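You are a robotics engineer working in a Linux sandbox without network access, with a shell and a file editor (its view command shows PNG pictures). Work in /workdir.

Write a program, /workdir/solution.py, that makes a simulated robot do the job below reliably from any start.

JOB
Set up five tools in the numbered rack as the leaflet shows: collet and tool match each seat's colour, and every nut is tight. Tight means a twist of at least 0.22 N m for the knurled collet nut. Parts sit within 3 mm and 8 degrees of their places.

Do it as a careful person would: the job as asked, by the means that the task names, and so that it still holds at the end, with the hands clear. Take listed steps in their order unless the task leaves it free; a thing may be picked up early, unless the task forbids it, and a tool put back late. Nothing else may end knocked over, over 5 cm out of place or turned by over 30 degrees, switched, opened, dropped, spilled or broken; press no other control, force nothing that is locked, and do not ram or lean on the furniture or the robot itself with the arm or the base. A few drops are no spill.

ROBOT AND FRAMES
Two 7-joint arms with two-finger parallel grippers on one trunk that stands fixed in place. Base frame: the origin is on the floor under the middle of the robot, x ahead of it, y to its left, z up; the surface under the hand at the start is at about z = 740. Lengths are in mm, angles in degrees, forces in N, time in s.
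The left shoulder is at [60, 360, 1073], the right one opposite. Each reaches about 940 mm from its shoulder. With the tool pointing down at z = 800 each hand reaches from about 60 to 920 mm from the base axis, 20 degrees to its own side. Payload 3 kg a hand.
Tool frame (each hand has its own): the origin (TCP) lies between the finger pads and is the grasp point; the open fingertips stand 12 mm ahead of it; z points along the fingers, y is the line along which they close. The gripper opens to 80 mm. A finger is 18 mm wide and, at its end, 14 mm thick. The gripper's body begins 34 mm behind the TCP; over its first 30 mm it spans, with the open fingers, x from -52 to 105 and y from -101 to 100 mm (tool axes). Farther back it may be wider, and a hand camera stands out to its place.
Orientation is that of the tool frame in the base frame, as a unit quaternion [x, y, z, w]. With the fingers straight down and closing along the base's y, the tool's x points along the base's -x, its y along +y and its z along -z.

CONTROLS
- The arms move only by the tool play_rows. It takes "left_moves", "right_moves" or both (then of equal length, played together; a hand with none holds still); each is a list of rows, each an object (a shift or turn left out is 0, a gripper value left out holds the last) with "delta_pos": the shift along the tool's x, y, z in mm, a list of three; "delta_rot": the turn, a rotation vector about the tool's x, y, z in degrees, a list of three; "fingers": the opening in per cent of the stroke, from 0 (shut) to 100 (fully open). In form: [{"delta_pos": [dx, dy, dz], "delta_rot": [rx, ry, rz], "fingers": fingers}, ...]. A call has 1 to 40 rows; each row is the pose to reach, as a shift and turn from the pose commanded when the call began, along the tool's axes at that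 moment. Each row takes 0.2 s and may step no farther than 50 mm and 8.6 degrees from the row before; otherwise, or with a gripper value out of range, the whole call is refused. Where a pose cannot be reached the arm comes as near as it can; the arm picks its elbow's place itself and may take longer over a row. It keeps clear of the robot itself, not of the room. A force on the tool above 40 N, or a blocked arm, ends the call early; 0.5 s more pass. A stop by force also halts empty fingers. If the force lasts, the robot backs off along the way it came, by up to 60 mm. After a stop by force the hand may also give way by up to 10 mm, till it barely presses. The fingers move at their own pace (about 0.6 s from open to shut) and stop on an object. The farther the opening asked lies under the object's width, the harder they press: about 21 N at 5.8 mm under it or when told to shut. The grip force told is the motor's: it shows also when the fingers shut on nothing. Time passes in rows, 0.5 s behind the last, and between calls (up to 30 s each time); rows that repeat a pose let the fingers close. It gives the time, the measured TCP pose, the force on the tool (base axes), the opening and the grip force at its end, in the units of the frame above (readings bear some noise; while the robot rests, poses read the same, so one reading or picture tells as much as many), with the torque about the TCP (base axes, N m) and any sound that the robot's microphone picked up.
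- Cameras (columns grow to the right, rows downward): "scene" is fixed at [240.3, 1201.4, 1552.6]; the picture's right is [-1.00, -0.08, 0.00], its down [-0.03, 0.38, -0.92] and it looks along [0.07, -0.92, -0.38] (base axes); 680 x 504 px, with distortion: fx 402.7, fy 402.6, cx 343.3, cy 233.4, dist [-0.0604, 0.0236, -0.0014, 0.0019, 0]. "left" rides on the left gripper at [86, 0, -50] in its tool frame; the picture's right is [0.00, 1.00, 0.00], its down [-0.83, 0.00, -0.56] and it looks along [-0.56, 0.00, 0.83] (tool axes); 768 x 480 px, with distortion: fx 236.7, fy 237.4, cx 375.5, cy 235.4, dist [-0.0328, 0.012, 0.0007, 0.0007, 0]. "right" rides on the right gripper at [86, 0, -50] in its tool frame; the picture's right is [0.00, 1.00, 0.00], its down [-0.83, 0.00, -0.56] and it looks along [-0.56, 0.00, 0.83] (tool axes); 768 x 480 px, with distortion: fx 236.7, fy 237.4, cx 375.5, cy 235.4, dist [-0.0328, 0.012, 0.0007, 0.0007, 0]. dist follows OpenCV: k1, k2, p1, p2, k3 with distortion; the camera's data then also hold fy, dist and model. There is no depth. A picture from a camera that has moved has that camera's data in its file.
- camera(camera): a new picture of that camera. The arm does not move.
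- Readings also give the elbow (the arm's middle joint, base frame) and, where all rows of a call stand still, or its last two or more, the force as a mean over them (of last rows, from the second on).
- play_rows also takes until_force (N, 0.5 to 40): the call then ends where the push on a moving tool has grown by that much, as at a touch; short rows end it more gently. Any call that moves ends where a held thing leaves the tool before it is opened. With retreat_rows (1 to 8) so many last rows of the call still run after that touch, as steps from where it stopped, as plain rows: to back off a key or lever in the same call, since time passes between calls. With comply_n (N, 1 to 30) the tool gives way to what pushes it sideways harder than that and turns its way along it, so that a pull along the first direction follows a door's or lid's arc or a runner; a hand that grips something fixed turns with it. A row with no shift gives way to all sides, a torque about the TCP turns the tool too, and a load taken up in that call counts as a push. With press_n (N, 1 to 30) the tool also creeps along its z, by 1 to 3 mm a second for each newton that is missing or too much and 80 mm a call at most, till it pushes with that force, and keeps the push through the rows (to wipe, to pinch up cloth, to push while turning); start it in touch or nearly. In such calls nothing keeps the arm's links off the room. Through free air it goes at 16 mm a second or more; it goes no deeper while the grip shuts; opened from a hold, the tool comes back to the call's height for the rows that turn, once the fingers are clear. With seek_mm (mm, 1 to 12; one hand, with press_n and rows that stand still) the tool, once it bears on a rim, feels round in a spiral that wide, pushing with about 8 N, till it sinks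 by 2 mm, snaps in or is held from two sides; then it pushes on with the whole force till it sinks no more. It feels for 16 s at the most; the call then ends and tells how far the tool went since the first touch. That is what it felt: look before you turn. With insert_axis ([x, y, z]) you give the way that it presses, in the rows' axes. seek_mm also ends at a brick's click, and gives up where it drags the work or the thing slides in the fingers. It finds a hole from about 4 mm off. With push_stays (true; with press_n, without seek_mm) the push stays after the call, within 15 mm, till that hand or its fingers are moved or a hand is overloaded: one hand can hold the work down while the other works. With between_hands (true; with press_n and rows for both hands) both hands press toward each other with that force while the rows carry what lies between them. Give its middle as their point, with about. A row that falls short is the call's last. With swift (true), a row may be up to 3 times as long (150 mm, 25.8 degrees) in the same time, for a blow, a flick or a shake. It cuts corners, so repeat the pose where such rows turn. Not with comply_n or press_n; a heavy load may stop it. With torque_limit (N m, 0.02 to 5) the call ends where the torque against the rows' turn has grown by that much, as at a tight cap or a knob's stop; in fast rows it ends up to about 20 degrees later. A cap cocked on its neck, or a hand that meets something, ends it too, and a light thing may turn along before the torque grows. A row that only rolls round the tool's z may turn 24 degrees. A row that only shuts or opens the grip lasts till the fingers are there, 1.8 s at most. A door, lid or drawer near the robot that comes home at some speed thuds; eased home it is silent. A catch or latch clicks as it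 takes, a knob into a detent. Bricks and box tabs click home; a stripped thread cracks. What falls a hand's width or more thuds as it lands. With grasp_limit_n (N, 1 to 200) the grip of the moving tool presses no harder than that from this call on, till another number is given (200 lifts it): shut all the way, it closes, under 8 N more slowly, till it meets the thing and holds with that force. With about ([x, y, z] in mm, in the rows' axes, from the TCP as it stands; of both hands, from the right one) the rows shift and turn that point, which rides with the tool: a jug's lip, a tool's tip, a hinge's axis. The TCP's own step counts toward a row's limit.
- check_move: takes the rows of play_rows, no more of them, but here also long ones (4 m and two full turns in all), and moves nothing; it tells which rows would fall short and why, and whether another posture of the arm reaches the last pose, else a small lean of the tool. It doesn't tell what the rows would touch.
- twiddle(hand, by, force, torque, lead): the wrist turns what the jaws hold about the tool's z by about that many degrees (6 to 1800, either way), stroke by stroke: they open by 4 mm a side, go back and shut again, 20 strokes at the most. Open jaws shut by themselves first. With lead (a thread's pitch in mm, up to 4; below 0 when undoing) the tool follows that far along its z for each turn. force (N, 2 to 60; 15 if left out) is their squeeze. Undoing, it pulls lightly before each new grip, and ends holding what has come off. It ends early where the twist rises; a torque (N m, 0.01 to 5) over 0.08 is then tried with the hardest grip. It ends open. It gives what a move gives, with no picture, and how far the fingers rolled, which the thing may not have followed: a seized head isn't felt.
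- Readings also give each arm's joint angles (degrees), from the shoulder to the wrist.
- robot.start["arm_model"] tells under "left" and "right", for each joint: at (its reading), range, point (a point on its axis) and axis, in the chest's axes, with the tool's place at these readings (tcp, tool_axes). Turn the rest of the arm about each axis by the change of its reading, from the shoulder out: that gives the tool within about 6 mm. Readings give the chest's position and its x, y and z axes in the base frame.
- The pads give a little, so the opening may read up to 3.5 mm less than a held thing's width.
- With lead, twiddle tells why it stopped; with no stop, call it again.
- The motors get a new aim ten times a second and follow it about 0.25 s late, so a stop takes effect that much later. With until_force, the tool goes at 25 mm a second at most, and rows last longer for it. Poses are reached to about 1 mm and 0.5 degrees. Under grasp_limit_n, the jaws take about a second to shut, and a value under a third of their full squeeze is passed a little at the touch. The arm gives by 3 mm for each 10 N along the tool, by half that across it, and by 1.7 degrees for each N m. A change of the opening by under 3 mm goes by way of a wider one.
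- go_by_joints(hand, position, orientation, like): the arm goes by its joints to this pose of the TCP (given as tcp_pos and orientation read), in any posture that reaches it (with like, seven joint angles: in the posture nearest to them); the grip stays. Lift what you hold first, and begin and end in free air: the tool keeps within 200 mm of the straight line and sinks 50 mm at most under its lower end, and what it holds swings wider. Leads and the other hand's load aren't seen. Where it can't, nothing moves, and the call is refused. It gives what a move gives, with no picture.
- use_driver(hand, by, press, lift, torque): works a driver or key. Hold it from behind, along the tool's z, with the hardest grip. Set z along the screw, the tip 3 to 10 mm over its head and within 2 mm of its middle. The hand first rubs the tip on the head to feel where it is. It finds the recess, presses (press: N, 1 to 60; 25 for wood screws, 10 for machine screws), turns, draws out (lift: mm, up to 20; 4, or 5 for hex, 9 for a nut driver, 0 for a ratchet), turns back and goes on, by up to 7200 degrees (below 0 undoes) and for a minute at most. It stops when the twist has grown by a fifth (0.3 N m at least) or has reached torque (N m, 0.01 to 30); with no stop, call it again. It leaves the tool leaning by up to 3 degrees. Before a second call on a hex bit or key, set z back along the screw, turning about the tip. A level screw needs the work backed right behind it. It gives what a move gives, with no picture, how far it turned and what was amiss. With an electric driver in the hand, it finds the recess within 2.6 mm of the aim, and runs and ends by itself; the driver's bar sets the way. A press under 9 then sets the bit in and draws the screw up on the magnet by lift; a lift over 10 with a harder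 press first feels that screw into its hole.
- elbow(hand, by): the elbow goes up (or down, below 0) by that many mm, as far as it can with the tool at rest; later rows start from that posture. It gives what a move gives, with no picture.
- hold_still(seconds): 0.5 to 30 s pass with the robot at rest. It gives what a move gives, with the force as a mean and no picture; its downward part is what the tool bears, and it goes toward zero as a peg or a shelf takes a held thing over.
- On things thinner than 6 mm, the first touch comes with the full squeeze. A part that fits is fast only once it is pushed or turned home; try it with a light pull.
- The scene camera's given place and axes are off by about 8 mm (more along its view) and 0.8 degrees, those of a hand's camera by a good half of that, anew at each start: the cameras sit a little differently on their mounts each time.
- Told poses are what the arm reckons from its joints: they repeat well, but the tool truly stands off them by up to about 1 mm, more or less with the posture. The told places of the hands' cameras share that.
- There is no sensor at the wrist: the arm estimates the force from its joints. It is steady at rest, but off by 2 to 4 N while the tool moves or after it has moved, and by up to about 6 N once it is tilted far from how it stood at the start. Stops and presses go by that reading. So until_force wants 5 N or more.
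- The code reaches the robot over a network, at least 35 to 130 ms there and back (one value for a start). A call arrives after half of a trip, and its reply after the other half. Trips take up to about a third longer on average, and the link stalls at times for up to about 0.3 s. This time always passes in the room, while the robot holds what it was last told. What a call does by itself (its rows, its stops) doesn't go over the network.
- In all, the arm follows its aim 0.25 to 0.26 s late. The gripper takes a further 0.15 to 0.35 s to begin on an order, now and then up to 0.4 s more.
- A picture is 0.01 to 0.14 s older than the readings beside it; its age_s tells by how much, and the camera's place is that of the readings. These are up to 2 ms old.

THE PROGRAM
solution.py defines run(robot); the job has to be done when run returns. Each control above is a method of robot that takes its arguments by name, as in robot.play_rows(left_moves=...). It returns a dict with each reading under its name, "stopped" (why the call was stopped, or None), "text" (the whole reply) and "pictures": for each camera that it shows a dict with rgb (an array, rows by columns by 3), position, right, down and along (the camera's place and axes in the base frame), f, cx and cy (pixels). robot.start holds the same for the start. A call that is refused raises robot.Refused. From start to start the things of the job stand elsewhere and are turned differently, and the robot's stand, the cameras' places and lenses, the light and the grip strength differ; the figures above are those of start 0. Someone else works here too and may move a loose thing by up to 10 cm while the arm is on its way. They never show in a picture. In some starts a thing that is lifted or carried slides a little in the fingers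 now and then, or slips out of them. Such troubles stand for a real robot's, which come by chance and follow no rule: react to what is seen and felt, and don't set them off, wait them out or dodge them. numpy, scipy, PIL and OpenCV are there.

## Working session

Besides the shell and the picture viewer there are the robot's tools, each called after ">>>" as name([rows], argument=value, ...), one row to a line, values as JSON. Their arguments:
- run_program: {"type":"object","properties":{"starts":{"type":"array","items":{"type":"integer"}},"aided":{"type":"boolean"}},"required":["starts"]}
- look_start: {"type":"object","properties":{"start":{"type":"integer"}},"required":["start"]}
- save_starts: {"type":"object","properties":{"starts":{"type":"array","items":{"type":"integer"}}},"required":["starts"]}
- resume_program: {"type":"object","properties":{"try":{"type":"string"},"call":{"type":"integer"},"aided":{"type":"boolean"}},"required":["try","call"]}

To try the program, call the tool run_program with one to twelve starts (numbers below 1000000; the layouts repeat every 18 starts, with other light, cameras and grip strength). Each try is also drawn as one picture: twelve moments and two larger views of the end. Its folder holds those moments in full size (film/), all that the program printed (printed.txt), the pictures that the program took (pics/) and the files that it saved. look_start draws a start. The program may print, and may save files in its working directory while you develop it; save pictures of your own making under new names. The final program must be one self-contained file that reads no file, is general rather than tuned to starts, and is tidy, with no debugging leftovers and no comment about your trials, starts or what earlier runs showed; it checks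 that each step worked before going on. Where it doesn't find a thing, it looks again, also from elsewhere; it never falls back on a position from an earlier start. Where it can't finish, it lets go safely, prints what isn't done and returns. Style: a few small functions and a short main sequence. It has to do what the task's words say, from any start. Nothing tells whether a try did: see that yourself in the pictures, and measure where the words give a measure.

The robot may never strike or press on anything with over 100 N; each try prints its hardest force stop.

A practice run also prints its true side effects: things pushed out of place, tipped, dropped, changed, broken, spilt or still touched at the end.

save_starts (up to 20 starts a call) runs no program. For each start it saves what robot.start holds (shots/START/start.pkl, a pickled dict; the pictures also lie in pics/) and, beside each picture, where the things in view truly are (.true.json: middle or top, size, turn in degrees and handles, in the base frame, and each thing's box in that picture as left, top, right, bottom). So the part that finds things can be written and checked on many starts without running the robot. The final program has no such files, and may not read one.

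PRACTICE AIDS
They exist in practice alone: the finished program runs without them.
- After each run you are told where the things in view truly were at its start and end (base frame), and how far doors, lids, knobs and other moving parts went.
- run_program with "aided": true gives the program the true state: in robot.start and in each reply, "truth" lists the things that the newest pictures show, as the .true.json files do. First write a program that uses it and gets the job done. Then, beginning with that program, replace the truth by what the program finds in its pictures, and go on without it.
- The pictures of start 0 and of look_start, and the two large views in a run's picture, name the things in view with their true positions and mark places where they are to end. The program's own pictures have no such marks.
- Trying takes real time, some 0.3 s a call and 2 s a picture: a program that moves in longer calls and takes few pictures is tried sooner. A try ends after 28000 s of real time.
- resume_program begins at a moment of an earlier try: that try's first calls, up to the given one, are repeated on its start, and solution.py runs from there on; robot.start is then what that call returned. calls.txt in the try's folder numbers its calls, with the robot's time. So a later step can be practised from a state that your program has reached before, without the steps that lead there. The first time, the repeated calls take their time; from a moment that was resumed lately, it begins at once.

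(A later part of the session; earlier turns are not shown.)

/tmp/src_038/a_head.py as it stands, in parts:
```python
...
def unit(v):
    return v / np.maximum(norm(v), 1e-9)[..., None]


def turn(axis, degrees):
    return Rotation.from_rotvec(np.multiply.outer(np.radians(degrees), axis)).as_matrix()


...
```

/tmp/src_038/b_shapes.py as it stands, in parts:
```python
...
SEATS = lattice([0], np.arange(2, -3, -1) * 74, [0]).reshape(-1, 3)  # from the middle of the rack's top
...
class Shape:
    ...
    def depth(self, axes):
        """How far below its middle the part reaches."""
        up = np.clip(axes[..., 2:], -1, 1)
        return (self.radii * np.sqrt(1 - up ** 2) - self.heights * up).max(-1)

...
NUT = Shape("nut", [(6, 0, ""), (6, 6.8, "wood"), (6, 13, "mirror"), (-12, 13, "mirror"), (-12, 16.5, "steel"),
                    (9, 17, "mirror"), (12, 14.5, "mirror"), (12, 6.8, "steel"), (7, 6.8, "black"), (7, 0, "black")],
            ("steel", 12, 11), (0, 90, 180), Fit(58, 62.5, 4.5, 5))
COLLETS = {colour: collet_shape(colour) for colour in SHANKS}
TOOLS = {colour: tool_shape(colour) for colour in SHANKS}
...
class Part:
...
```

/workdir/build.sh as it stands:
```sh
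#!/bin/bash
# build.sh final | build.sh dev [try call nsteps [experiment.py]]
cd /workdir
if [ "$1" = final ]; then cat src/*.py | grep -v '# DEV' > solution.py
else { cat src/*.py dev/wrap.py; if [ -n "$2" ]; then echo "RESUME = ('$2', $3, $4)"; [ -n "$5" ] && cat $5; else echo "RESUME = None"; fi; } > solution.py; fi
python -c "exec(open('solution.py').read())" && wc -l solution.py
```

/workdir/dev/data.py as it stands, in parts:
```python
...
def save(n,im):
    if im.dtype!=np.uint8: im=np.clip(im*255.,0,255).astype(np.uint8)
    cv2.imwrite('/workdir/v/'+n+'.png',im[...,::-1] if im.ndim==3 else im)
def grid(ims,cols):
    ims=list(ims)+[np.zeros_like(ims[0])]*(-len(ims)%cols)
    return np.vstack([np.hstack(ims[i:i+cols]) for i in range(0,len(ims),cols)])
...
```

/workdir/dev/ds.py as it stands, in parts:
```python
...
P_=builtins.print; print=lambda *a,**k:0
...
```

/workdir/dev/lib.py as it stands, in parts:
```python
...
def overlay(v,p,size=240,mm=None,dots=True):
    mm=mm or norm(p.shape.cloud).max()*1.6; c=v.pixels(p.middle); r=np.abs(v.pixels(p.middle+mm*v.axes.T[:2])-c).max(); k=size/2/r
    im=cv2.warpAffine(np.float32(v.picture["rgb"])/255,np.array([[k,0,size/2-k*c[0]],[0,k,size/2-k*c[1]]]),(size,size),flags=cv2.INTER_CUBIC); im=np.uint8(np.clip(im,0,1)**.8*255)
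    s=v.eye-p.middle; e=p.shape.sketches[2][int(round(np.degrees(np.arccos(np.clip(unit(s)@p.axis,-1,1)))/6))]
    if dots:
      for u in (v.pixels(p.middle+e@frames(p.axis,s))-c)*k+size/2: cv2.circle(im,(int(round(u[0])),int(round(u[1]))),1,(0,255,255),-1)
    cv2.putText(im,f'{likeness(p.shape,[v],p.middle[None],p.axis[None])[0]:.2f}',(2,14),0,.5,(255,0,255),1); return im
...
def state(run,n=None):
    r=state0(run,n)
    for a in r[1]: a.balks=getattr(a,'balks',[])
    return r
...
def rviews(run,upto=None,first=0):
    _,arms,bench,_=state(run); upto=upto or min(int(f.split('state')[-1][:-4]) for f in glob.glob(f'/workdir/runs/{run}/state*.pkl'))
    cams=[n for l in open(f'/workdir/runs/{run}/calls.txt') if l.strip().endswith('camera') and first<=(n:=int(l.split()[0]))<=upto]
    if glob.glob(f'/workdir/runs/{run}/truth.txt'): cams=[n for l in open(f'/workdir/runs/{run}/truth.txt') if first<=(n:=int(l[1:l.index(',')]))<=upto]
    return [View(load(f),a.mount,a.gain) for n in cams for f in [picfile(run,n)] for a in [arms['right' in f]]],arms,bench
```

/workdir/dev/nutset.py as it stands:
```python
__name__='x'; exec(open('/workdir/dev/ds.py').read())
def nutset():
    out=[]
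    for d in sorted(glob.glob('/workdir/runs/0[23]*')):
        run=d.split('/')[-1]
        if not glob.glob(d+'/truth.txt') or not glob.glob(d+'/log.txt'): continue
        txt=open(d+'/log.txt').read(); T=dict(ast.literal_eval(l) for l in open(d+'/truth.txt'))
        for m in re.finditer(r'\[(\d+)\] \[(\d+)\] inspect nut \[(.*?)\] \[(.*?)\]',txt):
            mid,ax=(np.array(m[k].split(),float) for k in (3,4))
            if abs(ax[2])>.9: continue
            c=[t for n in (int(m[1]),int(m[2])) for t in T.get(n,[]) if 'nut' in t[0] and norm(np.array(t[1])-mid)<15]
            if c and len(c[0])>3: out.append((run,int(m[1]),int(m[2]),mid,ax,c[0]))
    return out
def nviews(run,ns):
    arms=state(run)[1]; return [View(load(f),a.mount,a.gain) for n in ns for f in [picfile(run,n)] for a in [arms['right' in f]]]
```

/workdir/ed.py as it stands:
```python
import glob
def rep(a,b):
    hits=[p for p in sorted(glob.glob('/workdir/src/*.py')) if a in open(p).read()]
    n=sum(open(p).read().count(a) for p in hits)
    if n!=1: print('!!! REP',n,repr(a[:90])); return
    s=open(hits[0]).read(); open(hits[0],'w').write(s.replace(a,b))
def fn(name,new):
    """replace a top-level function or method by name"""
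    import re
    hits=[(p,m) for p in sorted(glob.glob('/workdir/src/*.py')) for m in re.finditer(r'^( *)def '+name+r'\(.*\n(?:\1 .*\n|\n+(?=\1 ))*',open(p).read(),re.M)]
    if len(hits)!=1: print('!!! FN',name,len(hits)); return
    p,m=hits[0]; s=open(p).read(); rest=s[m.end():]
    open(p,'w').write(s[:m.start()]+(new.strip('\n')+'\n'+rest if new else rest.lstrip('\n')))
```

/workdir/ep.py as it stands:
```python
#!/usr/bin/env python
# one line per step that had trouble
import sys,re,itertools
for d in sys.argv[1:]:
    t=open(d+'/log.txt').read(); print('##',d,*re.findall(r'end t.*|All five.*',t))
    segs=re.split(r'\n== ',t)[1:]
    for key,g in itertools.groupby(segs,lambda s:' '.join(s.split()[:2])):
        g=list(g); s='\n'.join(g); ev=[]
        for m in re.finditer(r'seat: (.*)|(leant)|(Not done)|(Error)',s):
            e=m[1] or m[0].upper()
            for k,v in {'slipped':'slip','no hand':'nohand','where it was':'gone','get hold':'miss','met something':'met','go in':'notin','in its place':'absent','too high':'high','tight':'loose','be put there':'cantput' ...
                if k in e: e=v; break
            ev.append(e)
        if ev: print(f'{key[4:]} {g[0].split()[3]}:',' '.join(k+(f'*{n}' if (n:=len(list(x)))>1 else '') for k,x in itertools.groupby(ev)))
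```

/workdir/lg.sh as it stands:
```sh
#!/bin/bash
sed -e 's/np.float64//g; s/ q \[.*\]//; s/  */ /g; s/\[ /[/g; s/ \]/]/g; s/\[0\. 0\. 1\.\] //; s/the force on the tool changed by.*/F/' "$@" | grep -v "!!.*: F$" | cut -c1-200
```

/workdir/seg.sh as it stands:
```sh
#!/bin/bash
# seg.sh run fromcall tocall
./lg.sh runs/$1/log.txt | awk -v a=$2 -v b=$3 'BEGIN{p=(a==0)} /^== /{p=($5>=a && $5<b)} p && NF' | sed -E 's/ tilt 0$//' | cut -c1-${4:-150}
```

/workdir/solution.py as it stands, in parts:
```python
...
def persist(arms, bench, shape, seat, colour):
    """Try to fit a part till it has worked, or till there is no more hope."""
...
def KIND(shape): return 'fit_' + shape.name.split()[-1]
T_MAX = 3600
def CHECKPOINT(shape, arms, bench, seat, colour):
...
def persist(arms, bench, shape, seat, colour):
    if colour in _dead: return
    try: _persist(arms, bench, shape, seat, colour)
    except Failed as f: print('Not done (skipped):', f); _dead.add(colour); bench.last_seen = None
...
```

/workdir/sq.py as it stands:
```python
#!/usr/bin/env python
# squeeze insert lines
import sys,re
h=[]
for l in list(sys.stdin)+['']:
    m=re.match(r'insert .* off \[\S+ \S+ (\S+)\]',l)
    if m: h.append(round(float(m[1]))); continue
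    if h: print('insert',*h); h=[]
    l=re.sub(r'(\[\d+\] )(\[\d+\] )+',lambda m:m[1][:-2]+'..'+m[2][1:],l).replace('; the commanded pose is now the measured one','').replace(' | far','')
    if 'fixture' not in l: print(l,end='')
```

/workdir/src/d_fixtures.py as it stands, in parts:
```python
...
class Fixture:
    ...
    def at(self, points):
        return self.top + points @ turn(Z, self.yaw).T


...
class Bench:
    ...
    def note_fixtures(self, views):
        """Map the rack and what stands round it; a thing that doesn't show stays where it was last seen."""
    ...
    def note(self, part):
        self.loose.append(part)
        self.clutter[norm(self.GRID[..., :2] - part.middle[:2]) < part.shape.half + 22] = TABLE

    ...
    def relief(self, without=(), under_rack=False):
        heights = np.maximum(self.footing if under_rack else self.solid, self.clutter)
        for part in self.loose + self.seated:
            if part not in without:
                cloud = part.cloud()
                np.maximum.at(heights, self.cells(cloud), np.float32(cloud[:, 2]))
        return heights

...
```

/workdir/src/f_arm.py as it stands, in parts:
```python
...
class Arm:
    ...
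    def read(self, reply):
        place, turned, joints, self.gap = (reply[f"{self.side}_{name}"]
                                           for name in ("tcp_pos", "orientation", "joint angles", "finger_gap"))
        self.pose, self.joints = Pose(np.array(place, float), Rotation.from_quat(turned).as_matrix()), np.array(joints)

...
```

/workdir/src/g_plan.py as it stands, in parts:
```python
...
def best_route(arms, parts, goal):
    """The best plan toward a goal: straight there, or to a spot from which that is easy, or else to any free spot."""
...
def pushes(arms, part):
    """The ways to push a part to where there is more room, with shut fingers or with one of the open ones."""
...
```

```bash
cd /workdir; cat > /tmp/e3.py <<'E'
from ed import *
rep('''        for part in self.loose + self.seated:
            if part not in without:''','''        for part in self.loose if under_rack else self.loose + self.seated:
            if part not in without:''')
E
PYTHONPATH=. python /tmp/e3.py; cat > /tmp/a.py <<'E'
exec(open('/workdir/dev/nutset.py').read())
run='038_start84'
_,arms,bench,_=state(run,502); v0,_,b0=rviews(run); bench.note_fixtures(v0)
sh=[COLLETS['green'],NUT,TOOLS['blue']][int(sys.argv[1])]
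for x in (541,548):
    out=[]
    for yaw in (0,42,90,135,180):
        ax=turn(Z,yaw)@turn(Y,83 if 'collet' in sh.name else 90)@Z
        p=Part(sh,np.array([x , -76.46, 744+sh.depth(ax)]),ax,0.7); bench.note(p)
        t=time.time(); plan=best_route(arms,[p],Part(p.shape,bench.rack.at(SEATS)[2]+80*Z,Z))
        out.append(f"{plan.cost:.1f}"+('' if plan.cost<np.inf else str(sorted([(round(float(q.cost),1),q.gap,q.shift.round().tolist()) for q in pushes(arms,p) if q.cost<np.inf])[:1])))
        bench.loose.remove(p)
    P_(sh.name,x,out,flush=True)
E
time (for i in 0 1; do python /tmp/a.py $i & done; wait)
```

```text
nut 541 ['inf[(-15.2, 80, [-31.0, -177.0, 0.0])]', '15.6', '8.1', '14.3', '5.6']
green collet 541 ['12.8', '16.1', '9.8', '17.5', '8.6']
nut 548 ['inf[(-14.6, 80, [-31.0, 177.0, 0.0])]', 'inf[(-15.0, 80, [-31.0, 177.0, 0.0])]', '9.3', 'inf[(-15.0, 80, [-31.0, 177.0, 0.0])]', '5.6']
green collet 548 ['inf[(-16.4, 80, [-31.0, 177.0, 0.0])]', 'inf[(-17.4, 80, [-31.0, 177.0, 0.0])]', 'inf[(-15.8, 80, [-31.0, 177.0, 0.0])]', 'inf[(-14.8, 80, [-31.0, 177.0, 0.0])]', '11.6']
real	1m3.549s
user	1m44.961s
sys	0m0.976s
```

```bash
cd /workdir; cat > /tmp/exp.py <<'E'
def EXPERIMENT(arms, bench, todo):
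    bench.note_fixtures(bench.first_views)
    for s, seat, c in todo[:1]: persist(arms, bench, s, seat, c)
E
./build.sh dev 038_start84 502 1 /tmp/exp.py; sed -i 's/^T_MAX = 3600/T_MAX = 1400/' solution.py
```

```text
1775 solution.py
```

>>> resume_program(try="038_start84", call=502, aided=true)

```text
start 84: the program ran to its end; ended at 1075 s after 63 calls; force stops 0; side effects: none; picture: runs/039_start84/film.png
truly, at the start (base frame, mm): tool holder middle [371.0, -26.0, 762.0], turned -124.0 degrees; red collet middle [462.0, -128.0, 756.0], turned 105.0 degrees; red banded ball mill middle [655.0, -351.0, 781.0], turned -90.0 degrees; tool holder middle [431.0, 69.0, 762.0], turned -122.0 degrees; yellow collet middle [878.0, -374.0, 756.0], turned 172.0 degrees; yellow banded spot drill middle [607.0, -351.0, 781.0], turned -90.0 degrees; tool holder middle [688.0, 84.0, 760.0], turned -139.0 degrees; green collet middle [748.0, -227.0, 756.0], turned -50.0 degrees; green banded chamfer mill middle [703.0, -351.0, 781.0], turned -90.0 degrees; tool holder middle [800.0, 111.0, 761.0], turned 3.0 degrees; blue collet middle [672.0, -70.0, 756.0], turned -4.0 degrees; blue banded twist drill middle [751.0, -351.0, 781.0], turned -90.0 degrees; tool holder middle [530.0, 364.0, 762.0], turned -169.0 degrees; white collet middle [667.0, -420.0, 756.0], turned 174.0 degrees; white banded end mill middle [559.0, -351.0, 781.0], turned -90.0 degrees; knurled collet nut middle [316.0, -215.0, 752.0], turned -155.0 degrees
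truly, at the end (base frame, mm): tool holder middle [580.0, 98.0, 807.0], turned -90.0 degrees; red collet middle [462.0, -128.0, 756.0], turned 105.0 degrees; red banded ball mill middle [655.0, -351.0, 781.0], turned -90.0 degrees; tool holder middle [580.0, -198.0, 807.0], turned -89.0 degrees; yellow collet middle [878.0, -374.0, 756.0], turned 172.0 degrees; yellow banded spot drill middle [607.0, -351.0, 781.0], turned -90.0 degrees; tool holder middle [580.0, -50.0, 807.0], turned -89.0 degrees; green collet middle [579.0, -50.0, 862.0], turned -177.0 degrees; green banded chamfer mill middle [703.0, -351.0, 781.0], turned -90.0 degrees; tool holder middle [580.0, 24.0, 807.0], turned 91.0 degrees; blue collet middle [579.0, -124.0, 862.0], turned -51.0 degrees; blue banded twist drill middle [751.0, -351.0, 781.0], turned -90.0 degrees; tool holder middle [580.0, -124.0, 807.0], turned 89.0 degrees; white collet middle [580.0, -198.0, 862.0], turned 173.0 degrees; white banded end mill middle [559.0, -351.0, 781.0], turned -90.0 degrees; knurled collet nut middle [316.0, -215.0, 752.0], turned -155.0 degrees
```

```bash
cd /workdir; cat runs/039_start84/log.txt | ./sq.py | cut -c1-220; ./build.sh dev
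```

```text
== fit_collet green call 502 t 0 real 6
top [-0.33 -0.11 -5.6 ]
[507..517] hint green collet [539.1  -75.91 752.96] [0.81 0.58 0.07] 0.79 0.79 | err [-0.9  0.1 -0. ] tilt 83
[519..521] inspect green collet [539.21 -76.62 752.93] [0.8  0.6  0.08] 0.81 moved [ 0.11 -0.71 -0.03] | err [-0.8 -0.6 -0.1] tilt 83
  !! [524] play_rows {'stopped': 'stopped in row 6 (right hand): the force on the tool changed by as much as was asked; the '}
take green collet right width 17+22 gap 17.2 lean 142 skew -0.50 cost 16.6 off [-0.16 -0.42 -0.72] z [ 0.78  0.09 -0.62] q [  58.4   36.4  -22.5  126.  -143.4   28.8   -0.9]
[537..547] hint green collet [430.96   0.2  749.15] [ 0.88 -0.47  0.05] 0.88 0.88 | err [-0.  -0.8  0.2] tilt 85
[549..551] inspect green collet [431.23   0.24 749.43] [ 0.86 -0.52  0.01] 0.85 moved [0.26 0.04 0.28] | err [ 0.2 -0.8  0.4] tilt 85
take green collet right width 18+11 gap 18.0 lean -65 skew 0.00 cost 8.8 off [-0.08  0.    0.27] z [-0.36  0.22 -0.91] q [ 49.2  34.7 -11.1 120.7  45.7  44.5  31.9]
insert green collet nudge [0. 0. 0.] off [ 0.66 -0.57  0.28] gap 17.6 q [   9.7   60.7   13.3   61.    27.7  110.5 -140.9]
  !! [564] play_rows {'stopped': 'stopped in row 36 (right hand): the force on the tool changed by as much as was asked; the'}
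top [-0.33 -0.21  0.2 ]
end t 1075 real 153 cpu 21
1772 solution.py
```

>>> run_program(starts=[106,107,108,109,110,111])

```text
start 106: the program ran to its end; ended at 1722 s after 811 calls; force stops 2, the hardest at 40 N; side effects: none; picture: runs/040_start106/film.png
truly, at the start (base frame, mm): tool holder middle [680.0, 341.0, 761.0], turned -141.0 degrees; red collet middle [661.0, 95.0, 756.0], turned 136.0 degrees; red banded ball mill middle [655.0, -151.0, 781.0], turned -90.0 degrees; tool holder middle [482.0, 119.0, 762.0], turned -171.0 degrees; yellow collet middle [666.0, 28.0, 756.0], turned 110.0 degrees; yellow banded spot drill middle [607.0, -151.0, 781.0], turned -90.0 degrees; tool holder middle [462.0, 334.0, 762.0], turned 94.0 degrees; green collet middle [605.0, -207.0, 756.0], turned -142.0 degrees; green banded chamfer mill middle [703.0, -151.0, 781.0], turned -90.0 degrees; tool holder middle [735.0, 228.0, 762.0], turned -31.0 degrees; blue collet middle [357.0, -83.0, 756.0], turned -157.0 degrees; blue banded twist drill middle [751.0, -151.0, 781.0], turned -90.0 degrees; tool holder middle [841.0, 496.0, 762.0], turned 19.0 degrees; white collet middle [793.0, -125.0, 756.0], turned -49.0 degrees; white banded end mill middle [559.0, -151.0, 781.0], turned -90.0 degrees; knurled collet nut middle [426.0, -40.0, 752.0], turned 100.0 degrees
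truly, at the end (base frame, mm): tool holder middle [580.0, 298.0, 807.0], turned 90.0 degrees; tool holder middle [580.0, 2.0, 807.0], turned -89.0 degrees; tool holder middle [580.0, 149.0, 807.0], turned 90.0 degrees; tool holder middle [580.0, 76.0, 807.0], turned 89.0 degrees; tool holder middle [580.0, 223.0, 807.0], turned 90.0 degrees; white banded end mill middle [580.0, 1.0, 883.0], turned -70.0 degrees; knurled collet nut middle [580.0, 2.0, 870.0], turned 79.0 degrees; knurled collet nut middle [580.0, 76.0, 870.0], turned 71.0 degrees; knurled collet nut middle [580.0, 298.0, 870.0], turned -46.0 degrees; pillar middle [555.0, 616.0, 772.0], turned -90.0 degrees; pillar middle [555.0, 664.0, 772.0], turned -90.0 degrees; wire guide middle [555.0, 730.0, 761.0], turned -90.0 degrees; wire guide middle [555.0, 790.0, 761.0], turned -90.0 degrees

start 107: the program ran to its end; ended at 1622 s after 766 calls; force stops 1, the hardest at 40 N; side effects: none; picture: runs/040_start107/film.png
truly, at the start (base frame, mm): tool holder middle [754.0, -7.0, 761.0], turned 86.0 degrees; red collet middle [631.0, -507.0, 756.0], turned -59.0 degrees; red banded ball mill middle [705.0, -301.0, 781.0], turned -90.0 degrees; tool holder middle [879.0, 370.0, 762.0], turned -112.0 degrees; yellow collet middle [475.0, -306.0, 756.0], turned 132.0 degrees; yellow banded spot drill middle [657.0, -301.0, 781.0], turned -90.0 degrees; tool holder middle [403.0, 304.0, 762.0], turned 52.0 degrees; green collet middle [522.0, -453.0, 756.0], turned 145.0 degrees; green banded chamfer mill middle [753.0, -301.0, 781.0], turned -90.0 degrees; tool holder middle [683.0, 430.0, 761.0], turned 99.0 degrees; blue collet middle [781.0, -442.0, 756.0], turned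 -150.0 degrees; blue banded twist drill middle [801.0, -301.0, 781.0], turned -90.0 degrees; tool holder middle [525.0, 44.0, 762.0], turned -82.0 degrees; white collet middle [544.0, -230.0, 756.0], turned 9.0 degrees; white banded end mill middle [609.0, -301.0, 781.0], turned -90.0 degrees; knurled collet nut middle [854.0, -401.0, 752.0], turned -65.0 degrees
truly, at the end (base frame, mm): tool holder middle [630.0, 148.0, 807.0], turned -90.0 degrees; red collet middle [630.0, 148.0, 862.0], turned -59.0 degrees; red banded ball mill middle [630.0, 148.0, 883.0], turned -77.0 degrees; tool holder middle [630.0, 74.0, 807.0], turned -90.0 degrees; yellow collet middle [631.0, 73.0, 862.0], turned 149.0 degrees; yellow banded spot drill middle [630.0, 73.0, 883.0], turned -53.0 degrees; tool holder middle [630.0, -147.0, 807.0], turned 89.0 degrees; green collet middle [630.0, -1.0, 862.0], turned 149.0 degrees; green banded chamfer mill middle [630.0, -1.0, 883.0], turned -82.0 degrees; tool holder middle [630.0, -74.0, 807.0], turned -89.0 degrees; blue banded twist drill middle [630.0, -74.0, 883.0], turned -122.0 degrees; tool holder middle [630.0, 0.0, 807.0], turned -90.0 degrees; white collet middle [631.0, -147.0, 862.0], turned 4.0 degrees; white banded end mill middle [630.0, -147.0, 883.0], turned -93.0 degrees; knurled collet nut middle [630.0, 74.0, 870.0], turned -121.0 degrees; knurled collet nut middle [630.0, 0.0, 870.0], turned 39.0 degrees

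start 108: the program ran to its end; ended at 1843 s after 891 calls; force stops 1, the hardest at 40 N; side effects: none; picture: runs/040_start108/film.png
truly, at the start (base frame, mm): tool holder middle [452.0, 386.0, 760.0], turned 91.0 degrees; red collet middle [886.0, -175.0, 756.0], turned -80.0 degrees; red banded ball mill middle [705.0, -151.0, 781.0], turned -90.0 degrees; tool holder middle [474.0, 225.0, 762.0], turned 168.0 degrees; yellow collet middle [833.0, 123.0, 756.0], turned 91.0 degrees; yellow banded spot drill middle [657.0, -151.0, 781.0], turned -90.0 degrees; tool holder middle [773.0, 361.0, 761.0], turned 79.0 degrees; green collet middle [709.0, 10.0, 756.0], turned -137.0 degrees; green banded chamfer mill middle [753.0, -151.0, 781.0], turned -90.0 degrees; tool holder middle [817.0, 317.0, 760.0], turned 13.0 degrees; blue collet middle [533.0, 77.0, 756.0], turned -172.0 degrees; blue banded twist drill middle [801.0, -151.0, 781.0], turned -90.0 degrees; tool holder middle [809.0, 250.0, 762.0], turned -53.0 degrees; white collet middle [714.0, 202.0, 756.0], turned -123.0 degrees; white banded end mill middle [609.0, -151.0, 781.0], turned -90.0 degrees; knurled collet nut middle [622.0, -337.0, 752.0], turned 80.0 degrees
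truly, at the end (base frame, mm): tool holder middle [630.0, 298.0, 807.0], turned 90.0 degrees; red banded ball mill middle [630.0, 298.0, 883.0], turned -77.0 degrees; tool holder middle [630.0, 2.0, 807.0], turned -91.0 degrees; tool holder middle [630.0, 150.0, 807.0], turned 89.0 degrees; green banded chamfer mill middle [630.0, 150.0, 883.0], turned -82.0 degrees; tool holder middle [630.0, 76.0, 807.0], turned 90.0 degrees; blue banded twist drill middle [631.0, 76.0, 883.0], turned -71.0 degrees; tool holder middle [630.0, 224.0, 807.0], turned -91.0 degrees; white banded end mill middle [629.0, 2.0, 883.0], turned -96.0 degrees; knurled collet nut middle [630.0, 224.0, 870.0], turned 72.0 degrees; knurled collet nut middle [630.0, 2.0, 870.0], turned -112.0 degrees; knurled collet nut middle [630.0, 76.0, 870.0], turned -142.0 degrees; knurled collet nut middle [630.0, 298.0, 870.0], turned 1.0 degrees; knurled collet nut middle [630.0, 150.0, 870.0], turned 135.0 degrees; pillar middle [605.0, 616.0, 772.0], turned -90.0 degrees; pillar middle [605.0, 664.0, 772.0], turned -90.0 degrees

start 109: the program ran to its end; ended at 3809 s after 1920 calls; force stops 0; side effects: none; picture: runs/040_start109/film.png
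truly, at the start (base frame, mm): tool holder middle [900.0, 268.0, 760.0], turned 113.0 degrees; red collet middle [862.0, -408.0, 756.0], turned -35.0 degrees; red banded ball mill middle [655.0, -351.0, 781.0], turned -90.0 degrees; tool holder middle [730.0, 152.0, 762.0], turned -176.0 degrees; yellow collet middle [443.0, -63.0, 756.0], turned -57.0 degrees; yellow banded spot drill middle [607.0, -351.0, 781.0], turned -90.0 degrees; tool holder middle [743.0, 6.0, 762.0], turned 69.0 degrees; green collet middle [910.0, -414.0, 756.0], turned -154.0 degrees; green banded chamfer mill middle [703.0, -351.0, 781.0], turned -90.0 degrees; tool holder middle [696.0, 393.0, 762.0], turned 36.0 degrees; blue collet middle [676.0, -111.0, 756.0], turned -65.0 degrees; blue banded twist drill middle [751.0, -351.0, 781.0], turned -90.0 degrees; tool holder middle [455.0, 232.0, 762.0], turned 83.0 degrees; white collet middle [766.0, -492.0, 756.0], turned 24.0 degrees; white banded end mill middle [559.0, -351.0, 781.0], turned -90.0 degrees; knurled collet nut middle [667.0, -434.0, 752.0], turned 103.0 degrees
truly, at the end (base frame, mm): tool holder middle [580.0, -50.0, 807.0], turned 90.0 degrees; red collet middle [580.0, 97.0, 862.0], turned -33.0 degrees; red banded ball mill middle [580.0, 97.0, 883.0], turned -90.0 degrees; tool holder middle [580.0, 98.0, 807.0], turned 90.0 degrees; yellow collet middle [580.0, 24.0, 862.0], turned -56.0 degrees; yellow banded spot drill middle [580.0, 24.0, 883.0], turned -88.0 degrees; tool holder middle [580.0, 24.0, 807.0], turned -90.0 degrees; green banded chamfer mill middle [579.0, -50.0, 883.0], turned -83.0 degrees; tool holder middle [580.0, -124.0, 807.0], turned -90.0 degrees; blue banded twist drill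 middle [580.0, -125.0, 883.0], turned -82.0 degrees; tool holder middle [580.0, -198.0, 807.0], turned 89.0 degrees; white banded end mill middle [580.0, -199.0, 883.0], turned -121.0 degrees; knurled collet nut middle [580.0, -198.0, 870.0], turned 79.0 degrees; knurled collet nut middle [580.0, 24.0, 870.0], turned 176.0 degrees; knurled collet nut middle [580.0, -50.0, 870.0], turned -92.0 degrees; knurled collet nut middle [580.0, -124.0, 870.0], turned -113.0 degrees

start 110: the program ran to its end; ended at 1669 s after 766 calls; force stops 0; side effects: none; picture: runs/040_start110/film.png
truly, at the start (base frame, mm): tool holder middle [678.0, 148.0, 760.0], turned -19.0 degrees; red collet middle [412.0, -98.0, 756.0], turned 43.0 degrees; red banded ball mill middle [655.0, -351.0, 781.0], turned -90.0 degrees; tool holder middle [440.0, 22.0, 762.0], turned 84.0 degrees; yellow collet middle [443.0, -313.0, 756.0], turned 36.0 degrees; yellow banded spot drill middle [607.0, -351.0, 781.0], turned -90.0 degrees; tool holder middle [624.0, 383.0, 762.0], turned 43.0 degrees; green collet middle [703.0, -171.0, 756.0], turned -106.0 degrees; green banded chamfer mill middle [703.0, -351.0, 781.0], turned -90.0 degrees; tool holder middle [537.0, 171.0, 762.0], turned 179.0 degrees; blue collet middle [744.0, -124.0, 756.0], turned 47.0 degrees; blue banded twist drill middle [751.0, -351.0, 781.0], turned -90.0 degrees; tool holder middle [864.0, 345.0, 762.0], turned 105.0 degrees; white collet middle [695.0, -501.0, 756.0], turned 127.0 degrees; white banded end mill middle [559.0, -351.0, 781.0], turned -90.0 degrees; knurled collet nut middle [889.0, -407.0, 752.0], turned 48.0 degrees
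truly, at the end (base frame, mm): tool holder middle [580.0, -49.0, 807.0], turned -90.0 degrees; red banded ball mill middle [580.0, 98.0, 883.0], turned -90.0 degrees; tool holder middle [580.0, 24.0, 807.0], turned 90.0 degrees; yellow banded spot drill middle [580.0, 24.0, 883.0], turned -82.0 degrees; tool holder middle [580.0, 98.0, 807.0], turned 90.0 degrees; green collet middle [580.0, -50.0, 862.0], turned -98.0 degrees; green banded chamfer mill middle [580.0, -50.0, 883.0], turned -82.0 degrees; tool holder middle [580.0, -198.0, 807.0], turned -90.0 degrees; blue collet middle [580.0, -124.0, 862.0], turned 48.0 degrees; blue banded twist drill middle [580.0, -124.0, 883.0], turned -79.0 degrees; tool holder middle [580.0, -124.0, 807.0], turned -90.0 degrees; white banded end mill middle [580.0, -198.0, 883.0], turned -83.0 degrees; knurled collet nut middle [580.0, -49.0, 870.0], turned 24.0 degrees; knurled collet nut middle [580.0, 24.0, 870.0], turned 145.0 degrees; knurled collet nut middle [580.0, -124.0, 870.0], turned 139.0 degrees; knurled collet nut middle [580.0, -198.0, 870.0], turned -124.0 degrees

start 111: the program ran to its end; ended at 1783 s after 880 calls; force stops 0; side effects: none; picture: runs/040_start111/film.png
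truly, at the start (base frame, mm): tool holder middle [718.0, 85.0, 760.0], turned 161.0 degrees; red collet middle [469.0, -255.0, 756.0], turned 62.0 degrees; red banded ball mill middle [655.0, -351.0, 781.0], turned -90.0 degrees; tool holder middle [404.0, 50.0, 762.0], turned -18.0 degrees; yellow collet middle [664.0, -56.0, 756.0], turned -121.0 degrees; yellow banded spot drill middle [607.0, -351.0, 781.0], turned -90.0 degrees; tool holder middle [465.0, 164.0, 762.0], turned 84.0 degrees; green collet middle [586.0, -424.0, 756.0], turned -14.0 degrees; green banded chamfer mill middle [703.0, -351.0, 781.0], turned -90.0 degrees; tool holder middle [818.0, 245.0, 762.0], turned 51.0 degrees; blue collet middle [680.0, -131.0, 756.0], turned -28.0 degrees; blue banded twist drill middle [751.0, -351.0, 781.0], turned -90.0 degrees; tool holder middle [795.0, 381.0, 762.0], turned 154.0 degrees; white collet middle [472.0, -38.0, 756.0], turned -85.0 degrees; white banded end mill middle [559.0, -351.0, 781.0], turned -90.0 degrees; knurled collet nut middle [490.0, -431.0, 752.0], turned -46.0 degrees
truly, at the end (base frame, mm): tool holder middle [580.0, -50.0, 807.0], turned -91.0 degrees; red banded ball mill middle [580.0, 99.0, 883.0], turned 134.0 degrees; tool holder middle [580.0, -198.0, 807.0], turned 89.0 degrees; yellow banded spot drill middle [581.0, 24.0, 883.0], turned -125.0 degrees; tool holder middle [580.0, -124.0, 807.0], turned 88.0 degrees; green banded chamfer mill middle [581.0, -49.0, 883.0], turned -97.0 degrees; tool holder middle [580.0, 24.0, 807.0], turned 90.0 degrees; blue banded twist drill middle [581.0, -124.0, 883.0], turned 135.0 degrees; tool holder middle [580.0, 99.0, 807.0], turned 89.0 degrees; white banded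 end mill middle [580.0, -197.0, 883.0], turned -99.0 degrees; knurled collet nut middle [580.0, -50.0, 870.0], turned -67.0 degrees; knurled collet nut middle [580.0, 24.0, 870.0], turned 9.0 degrees; knurled collet nut middle [580.0, -124.0, 870.0], turned 123.0 degrees; knurled collet nut middle [580.0, -198.0, 870.0], turned 67.0 degrees; knurled collet nut middle [580.0, 99.0, 870.0], turned 67.0 degrees; wire guide middle [555.0, 590.0, 761.0], turned -90.0 degrees
```

```bash
cd /workdir; cp -r src /tmp/src_040; ./ep.py runs/040_*; grep -c "could not be confirmed" runs/040_*/log.txt; grep -h "40 N\|above the limit" runs/040_*/log.txt | cut -c1-200; cat runs/040_start106/printed.txt | tail -5
```

```text
## runs/040_start106 All five tools are set up and their nuts are tight. end t 1722 real 1727 cpu 85
collet red 346: miss
## runs/040_start107 All five tools are set up and their nuts are tight. end t 1622 real 1698 cpu 79
## runs/040_start108 All five tools are set up and their nuts are tight. end t 1842 real 1836 cpu 101
holder white 54: slip
nut red 800: slip
## runs/040_start109 end t 3809 real 4221 cpu 675
holder white 54: reach gone slip
nut blue 559: reach the right arm finds no way slip
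nut red 822: slip the fingers can't get at the nut*12 gone ERROR*2
## runs/040_start110 All five tools are set up and their nuts are tight. end t 1669 real 1730 cpu 80
collet white 235: slip
## runs/040_start111 All five tools are set up and their nuts are tight. end t 1783 real 1847 cpu 106
holder white 54: miss
holder blue 109: slip
holder red 253: slip
collet red 393: slip*2
runs/040_start106/log.txt:0
runs/040_start107/log.txt:0
runs/040_start108/log.txt:0
runs/040_start109/log.txt:0
runs/040_start110/log.txt:0
runs/040_start111/log.txt:0
  !! [658] play_rows {'stopped': 'stopped in row 9 (left hand): the force on the tool passed its limit at 40 N (the readings'}
stroke gap 31.5 turned 161/23 off [-0.72  0.5   1.3 ] stopped in row 9 (left hand): the force on the tool passed its limit at 40 N (the readings are from after the stop); the commanded pose is now the
  !! [793] play_rows {'stopped': 'stopped in row 11 (left hand): the force on the tool passed its limit at 40 N (the reading'}
stroke gap 31.8 turned 189/23 off [-1.39  0.5   1.4 ] stopped in row 11 (left hand): the force on the tool passed its limit at 40 N (the readings are from after the stop); the commanded pose is now th
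  !! [612] play_rows {'stopped': 'stopped in row 6 (right hand): the force on the tool passed its limit at 40 N (the reading'}
stroke gap 32.0 turned 81/23 off [-0.   -0.29 -0.4 ] stopped in row 6 (right hand): the force on the tool passed its limit at 40 N (the readings are from after the stop); the commanded pose is now the
  !! [785] play_rows {'stopped': 'stopped in row 8 (left hand): the force on the tool passed its limit at 40 N (the readings'}
stroke gap 31.4 turned 124/23 off [ 0.01 -0.73  1.4 ] stopped in row 8 (left hand): the force on the tool passed its limit at 40 N (the readings are from after the stop); the commanded pose is now the
```

```bash
cd /workdir; ./seg.sh 040_start109 822 1300 | ./sq.py | cut -c1-230 | head -90; ./seg.sh 040_start109 559 640 | cut -c1-330 | head -30
```

```text
== fit_nut red call 822 t 1726 real 1788
[826..828] inspect nut [906.72 -347.7 752.] 0.72 moved [-0.29 -0.38 0.] 
take nut right width 33+11 gap 32.7 lean 30 skew 0.00 cost 3.9 off [0.11 -0.37 -0.29] z [0.32 0.38 -0.87]
 !! [836] play_rows {'stopped': 'stopped in row 40 (right hand): the held thing left the tool; the commanded pose is now th', 'heard': 'thud'}
red seat: the nut slipped out of the fingers
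== fit_nut red call 837 t 1769 real 1818
[840..850] hint nut [669.23 129.34 757.46] [0.69 -0.72 -0.05] 0.65 0.65 
[852..854] inspect nut [671. 127.73 757.] [0.67 -0.74 0.] 0.60 moved [1.77 -1.62 -0.46] 
dislodge nut credit 0.60
red seat: the fingers can't get at the nut
== fit_nut red call 854 t 1808 real 1859
top [-0.05 -0.02 -5.6]
[860..870] hint nut [669.47 128.49 757.48] [0.68 -0.73 -0.06] 0.66 0.56 
[872..878] examined [670.22 130.22 756.85] [-0.87 0.48 0.03] 0.63 
[880..882] inspect nut [671.04 128.64 757.] [0.67 -0.74 0.] 0.56 moved [0.82 -1.58 0.15] 
dislodge nut credit 0.46
red seat: the fingers can't get at the nut
== fit_nut red call 882 t 1858 real 1909
[884..894] hint nut [670.91 129.57 757.4] [0.67 -0.74 -0.05] 0.66 0.46 
[896..902] examined [671.02 129.56 757.15] [0.78 -0.62 -0.02] 0.63 
[904..906] inspect nut [670.66 127.66 757.] [0.67 -0.74 0.] 0.57 moved [-0.37 -1.9 -0.15] 
dislodge nut credit 0.37
red seat: the fingers can't get at the nut
== fit_nut red call 906 t 1896 real 1955
[908..918] hint nut [617.74 15.64 829.39] [-1. -0. 0.08] 0.46 0.46 
[920..926] examined
hint nut [617.91 -27.89 829.26] [-1. 0. 0.07] 0.45 0.45 
[928..934] examined [613.87 -79.46 829.94] [-0.99 0.02 0.13] 0.47 
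hint nut [573.39 126.91 829.59] [-0.02 -1. -0.07] 0.43 0.43 
[936..942] examined
hint nut [615.38 -56.19 829.6] [-0.99 -0.11 -0.07] 0.46 0.46 
[973..979] examined [610.11 -85.34 829.33] [-1. -0. -0.04] 0.44 
hint nut [612.57 -94.44 829.14] [-1. 0.03 0.06] 0.42 0.42 
[981..987] examined [609.66 -144.93 829.63] [-1. -0.01 -0.08] 0.44 
hint nut [613.11 -136.42 829.42] [-1. 0.03 0.08] 0.42 0.42 
[989..995] examined [609.99 -179.96 829.56] [-1. -0.01 -0.07] 0.44 
hint nut [669.74 128.64 757.4] [0.68 -0.74 -0.05] 0.65 0.35 
[998..1004] examined [670.64 129.37 757.31] [0.77 -0.64 -0.04] 0.63 
[1006..1008] inspect nut [670.38 127.73 757.] [0.67 -0.74 0.] 0.58 moved [-0.26 -1.64 -0.31] 
dislodge nut credit 0.28
red seat: the fingers can't get at the nut
== fit_nut red call 1008 t 2079 real 2154
top [0.65 0.38 -5.5]
[1014..1024] hint nut [598.18 126.85 829.51] [-0.03 -1. -0.06] 0.41 0.41 
[1026..1032] examined
hint nut [617.75 14.7 829.3] [-1. -0.04 0.07] 0.46 0.36 
[1034..1040] examined [610.99 51.4 829.03] [-1. 0. -0.] 0.46 
hint nut [617.91 -22.9 829.16] [-1. -0.02 0.06] 0.45 0.35 
[1042..1048] examined [610.59 6. 829.4] [-1. 0.01 -0.05] 0.43 
hint nut [583.17 66.37 829.75] [0.01 -0.99 0.11] 0.41 0.41 
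[1079..1085] examined [615.22 92.24 829.23] [-0.97 0.22 -0.03] 0.43 
hint nut [612.85 -136.08 829.3] [-1. -0.03 0.07] 0.42 0.32 
[1087..1093] examined [609.53 -182.46 829.54] [-1. -0.01 -0.06] 0.44 
hint nut [669.83 128.64 757.39] [0.67 -0.74 -0.05] 0.66 0.26 
[1096..1102] examined [670.47 130.42 756.79] [-0.89 0.46 0.02] 0.63 
[1104..1106] inspect nut [670.56 128.19 757.] [0.67 -0.74 0.] 0.56 moved [0.09 -2.23 0.21] 
dislodge nut credit 0.16
red seat: the fingers can't get at the nut
== fit_nut red call 1106 t 2265 real 2347
[1108..1118] hint nut [600.48 -72.41 824.] 0.42 0.42 
[1120..1126] examined [614.14 -111.34 829.14] [-1. -0.03 0.06] 0.41 
hint nut [598.11 126.82 829.51] [-0.02 -1. -0.06] 0.42 0.32 
[1128..1134] examined
hint nut [617.78 15.45 829.22] [-1. -0.01 0.06] 0.45 0.25 
[1136..1142] examined
hint nut [612.8 -186.18 828.94] [0.97 -0.25 0.01] 0.47 0.47 
[1173..1179] examined [610.15 -169.28 829.53] [-1. 0. -0.06] 0.44 
hint nut [570.63 -363.13 775.38] [-0.05 1. 0.08] 0.43 0.43 
[1181..1187] examined
hint nut [607.65 -363.35 775.73] [0.08 0.99 0.11] 0.42 0.42 
[1189..1195] examined
hint nut [620.74 -37.35 829.41] [-0.95 0.3 0.08] 0.47 0.37 
[1197..1203] examined [586.28 -16.25 828.9] [0.25 0.97 0.03] 0.41 
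hint nut [618.2 -94.9 829.16] [-1. 0.02 0.06] 0.47 0.37 
[1205..1211] examined [610.51 -96.77 829.09] [-1. -0.01 -0.01] 0.45 
hint nut [581.56 66.55 829.69] [-0.01 -0.99 0.11] 0.43 0.33 
[1213..1219] examined
hint nut [598.19 127.03 829.5] [-0. -1. -0.06] 0.41 0.21 
[1222..1228] examined
last resort [610.15 -169.28 829.53] 0.44314249450687304
[1231..1233] inspect nut [610.08 -160.02 829.] [1. 0. 0.] 0.61 moved [-0.07 9.26 -0.53] 
[1235..1237] inspect nut [612.45 -152.04 829.] [-0.99 0.14 0.] 0.60 moved [2.37 7.98 0.] 
[1239..1241] inspect nut [605.94 -158.13 829.] [-0.91 0.41 0.] 0.53 moved [-6.51 -6.09 0.] 
[1243..1245] inspect nut [604.82 -159.38 829.] [-0.94 0.34 0.] 0.52 moved [-1.12 -1.25 0.] 
dislodge nut credit 0.52
red seat: the fingers can't get at the nut
== fit_nut red call 1245 t 2524 real 2619
[1247..1257] hint nut [634.24 -277.66 774.92] [0.01 -1. 0.04] 0.44 0.44 
[1259..1265] examined
hint nut [740.77 -277.76 775.38] [0.07 -0.99 0.08] 0.43 0.43 
== fit_nut blue call 559 t 1154 real 1184
[563] [565] inspect nut [484.98 -408.53 752.] 0.70 moved [-1.49 -0.6 0.] 
take nut right width 33+11 gap 32.7 lean 0 skew 0.00 cost 1.0 off [0.22 0.27 0.1] z [0. 0. -1.]
 !! [571] play_rows {'right hand out of reach, approached as far as the arm can': 'row 4 (row 4: joint 5, 6 at its end (1 is at the shoulder); short b
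blue seat: right hand out of reach, approached as far as the arm can
 !! [573] play_rows {'right hand out of reach, approached as far as the arm can': 'row 31 (row 31: joint 5, 6, 7 at its end (1 is at the shoulder); sh
 !! [574] play_rows {'right hand out of reach, approached as far as the arm can': 'row 1 (row 1: joint 5, 6, 7 at its end (1 is at the shoulder); shor
 !! [575] play_rows {'right hand out of reach, approached as far as the arm can': 'row 2 (row 2: joint 5, 6, 7 at its end (1 is at the shoulder); shor
 !! [576] play_rows {'right hand out of reach, approached as far as the arm can': 'row 1 (row 1: joint 5, 6, 7 at its end (1 is at the shoulder); shor
 !! [577] play_rows {'right hand out of reach, approached as far as the arm can': 'row 1 (row 1: joint 5, 6, 7 at its end (1 is at the shoulder); shor
 !! [578] play_rows {'right hand out of reach, approached as far as the arm can': 'row 2 (row 2: joint 5, 6, 7 at its end (1 is at the shoulder); shor
== fit_nut blue call 578 t 1194 real 1229
 !! [579] play_rows {'right hand out of reach, approached as far as the arm can': 'row 1 (row 1: joint 5, 6, 7 at its end (1 is at the shoulder); shor
 !! [580] play_rows {'right hand out of reach, approached as far as the arm can': 'row 1 (row 1: joint 5, 6, 7 at its end (1 is at the shoulder); shor
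 !! [581] play_rows {'right hand out of reach, approached as far as the arm can': 'row 2 (row 2: joint 5, 6, 7 at its end (1 is at the shoulder); shor
blue seat: the right arm finds no way
 !! [582] play_rows {'right hand out of reach, approached as far as the arm can': 'row 15 (row 15: joint 5, 6 at its end (1 is at the shoulder); short
 !! [583] play_rows {'right hand out of reach, approached as far as the arm can': 'row 2 (row 2: joint 5, 6 at its end (1 is at the shoulder); short b
 !! [584] play_rows {'right hand out of reach, approached as far as the arm can': 'row 3 (row 3: joint 5, 6 at its end (1 is at the shoulder); short b
== fit_nut blue call 589 t 1217 real 1259
top [0.55 -0.02 -5.5]
[595] [597] [599] [601] [603] [605] hint nut [430.79 -0.83 752.] 0.82 0.82 
[608] [610] inspect nut [468.52 -128.57 752.] 0.68 moved [0.11 -0.27 0.] 
take nut left width 33+11 gap 32.7 lean 0 skew 0.00 cost 0.7 off [0.22 -0.13 0.5] z [0. 0. -1.]
 !! [616] play_rows {'stopped': 'stopped in row 3 (left hand): the held thing left the tool; the commanded pose is now the '}
blue seat: the nut slipped out of the fingers
== fit_nut blue call 617 t 1283 real 1322
[619] [621] [623] [625] [627] [629] hint nut [468.24 -128.89 752.] 0.75 0.75 
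[631] [633] inspect nut [430.3 -1.41 752.] 0.64 moved [-0.49 -0.58 0.] 
take nut left width 33+11 gap 32.1 lean 0 skew 0.00 cost 0.9 off [0.11 0.43 -0.3] z [0. 0. -1.]
```

View /workdir/runs/040_start109/film.png

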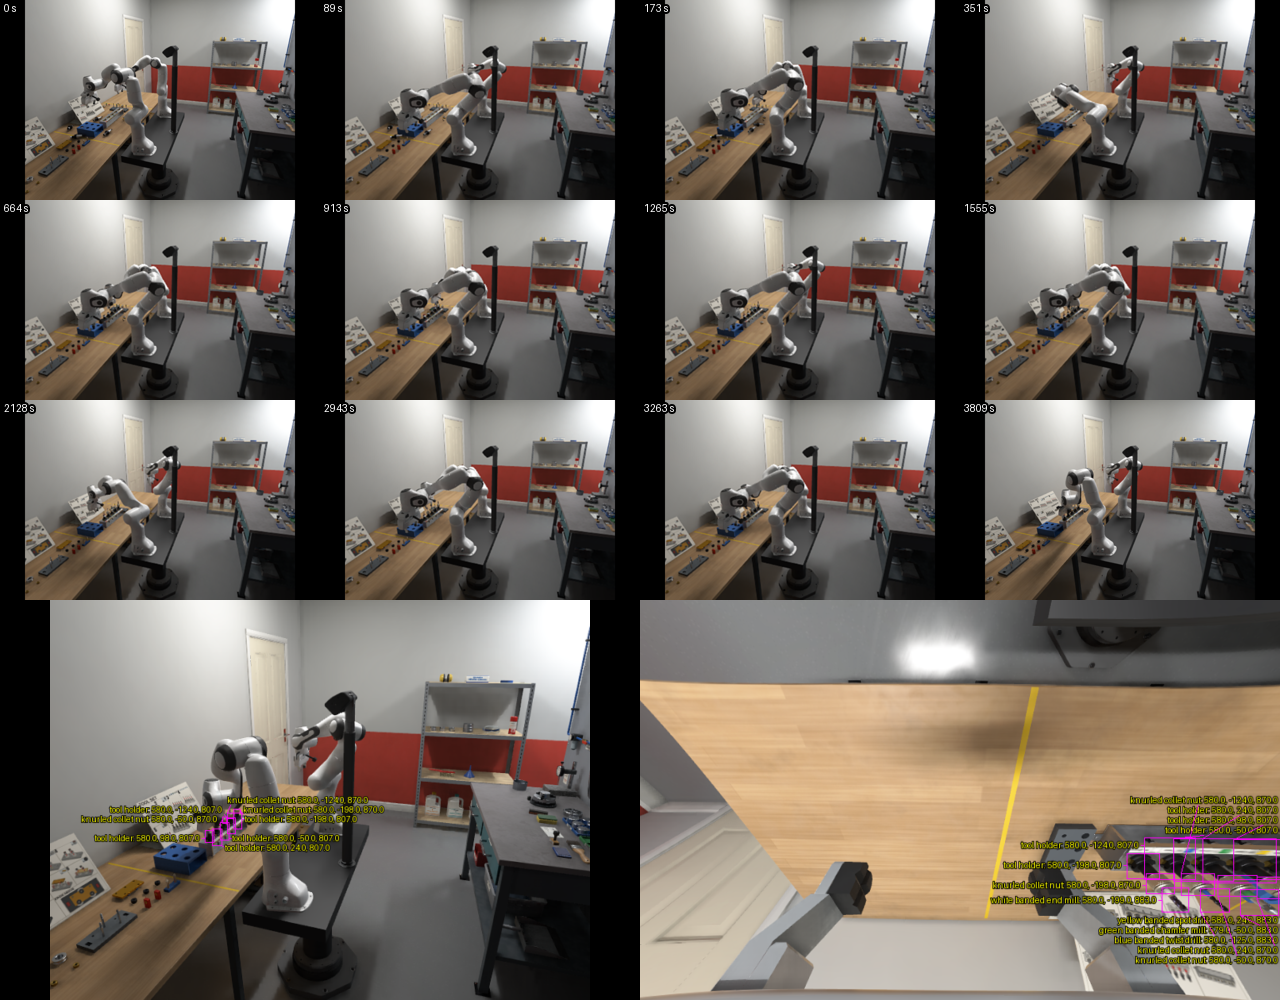

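```bash
cd /workdir; cat > /tmp/a.py <<'E'
exec(open('/workdir/dev/nutset.py').read())
run='040_start109'
_,arms,bench,_=state(run,837); P_(bench.rack,bench.block,bench.leaflet)
p=Part(NUT,np.array([671,127.73,757.]),unit(np.array([.67,-.74,0])),.6)
vs=nviews(run,[852,854,872,874,876,878,840,842,844,846,848,850])
save('a',grid([overlay(v,p,250,60 if i<6 else 130) for i,v in enumerate(vs)],6))
E
python /tmp/a.py
```

```text
Fixture(top=array([580.58, -50.68, 812.  ]), yaw=np.float64(0.05098586627296736)) Fixture(top=array([646. , 259.5, 812. ]), yaw=np.float64(-2.220446049250313e-16)) Fixture(top=array([830., -41., 740.]), yaw=np.float64(-2.220446049250313e-16))
```

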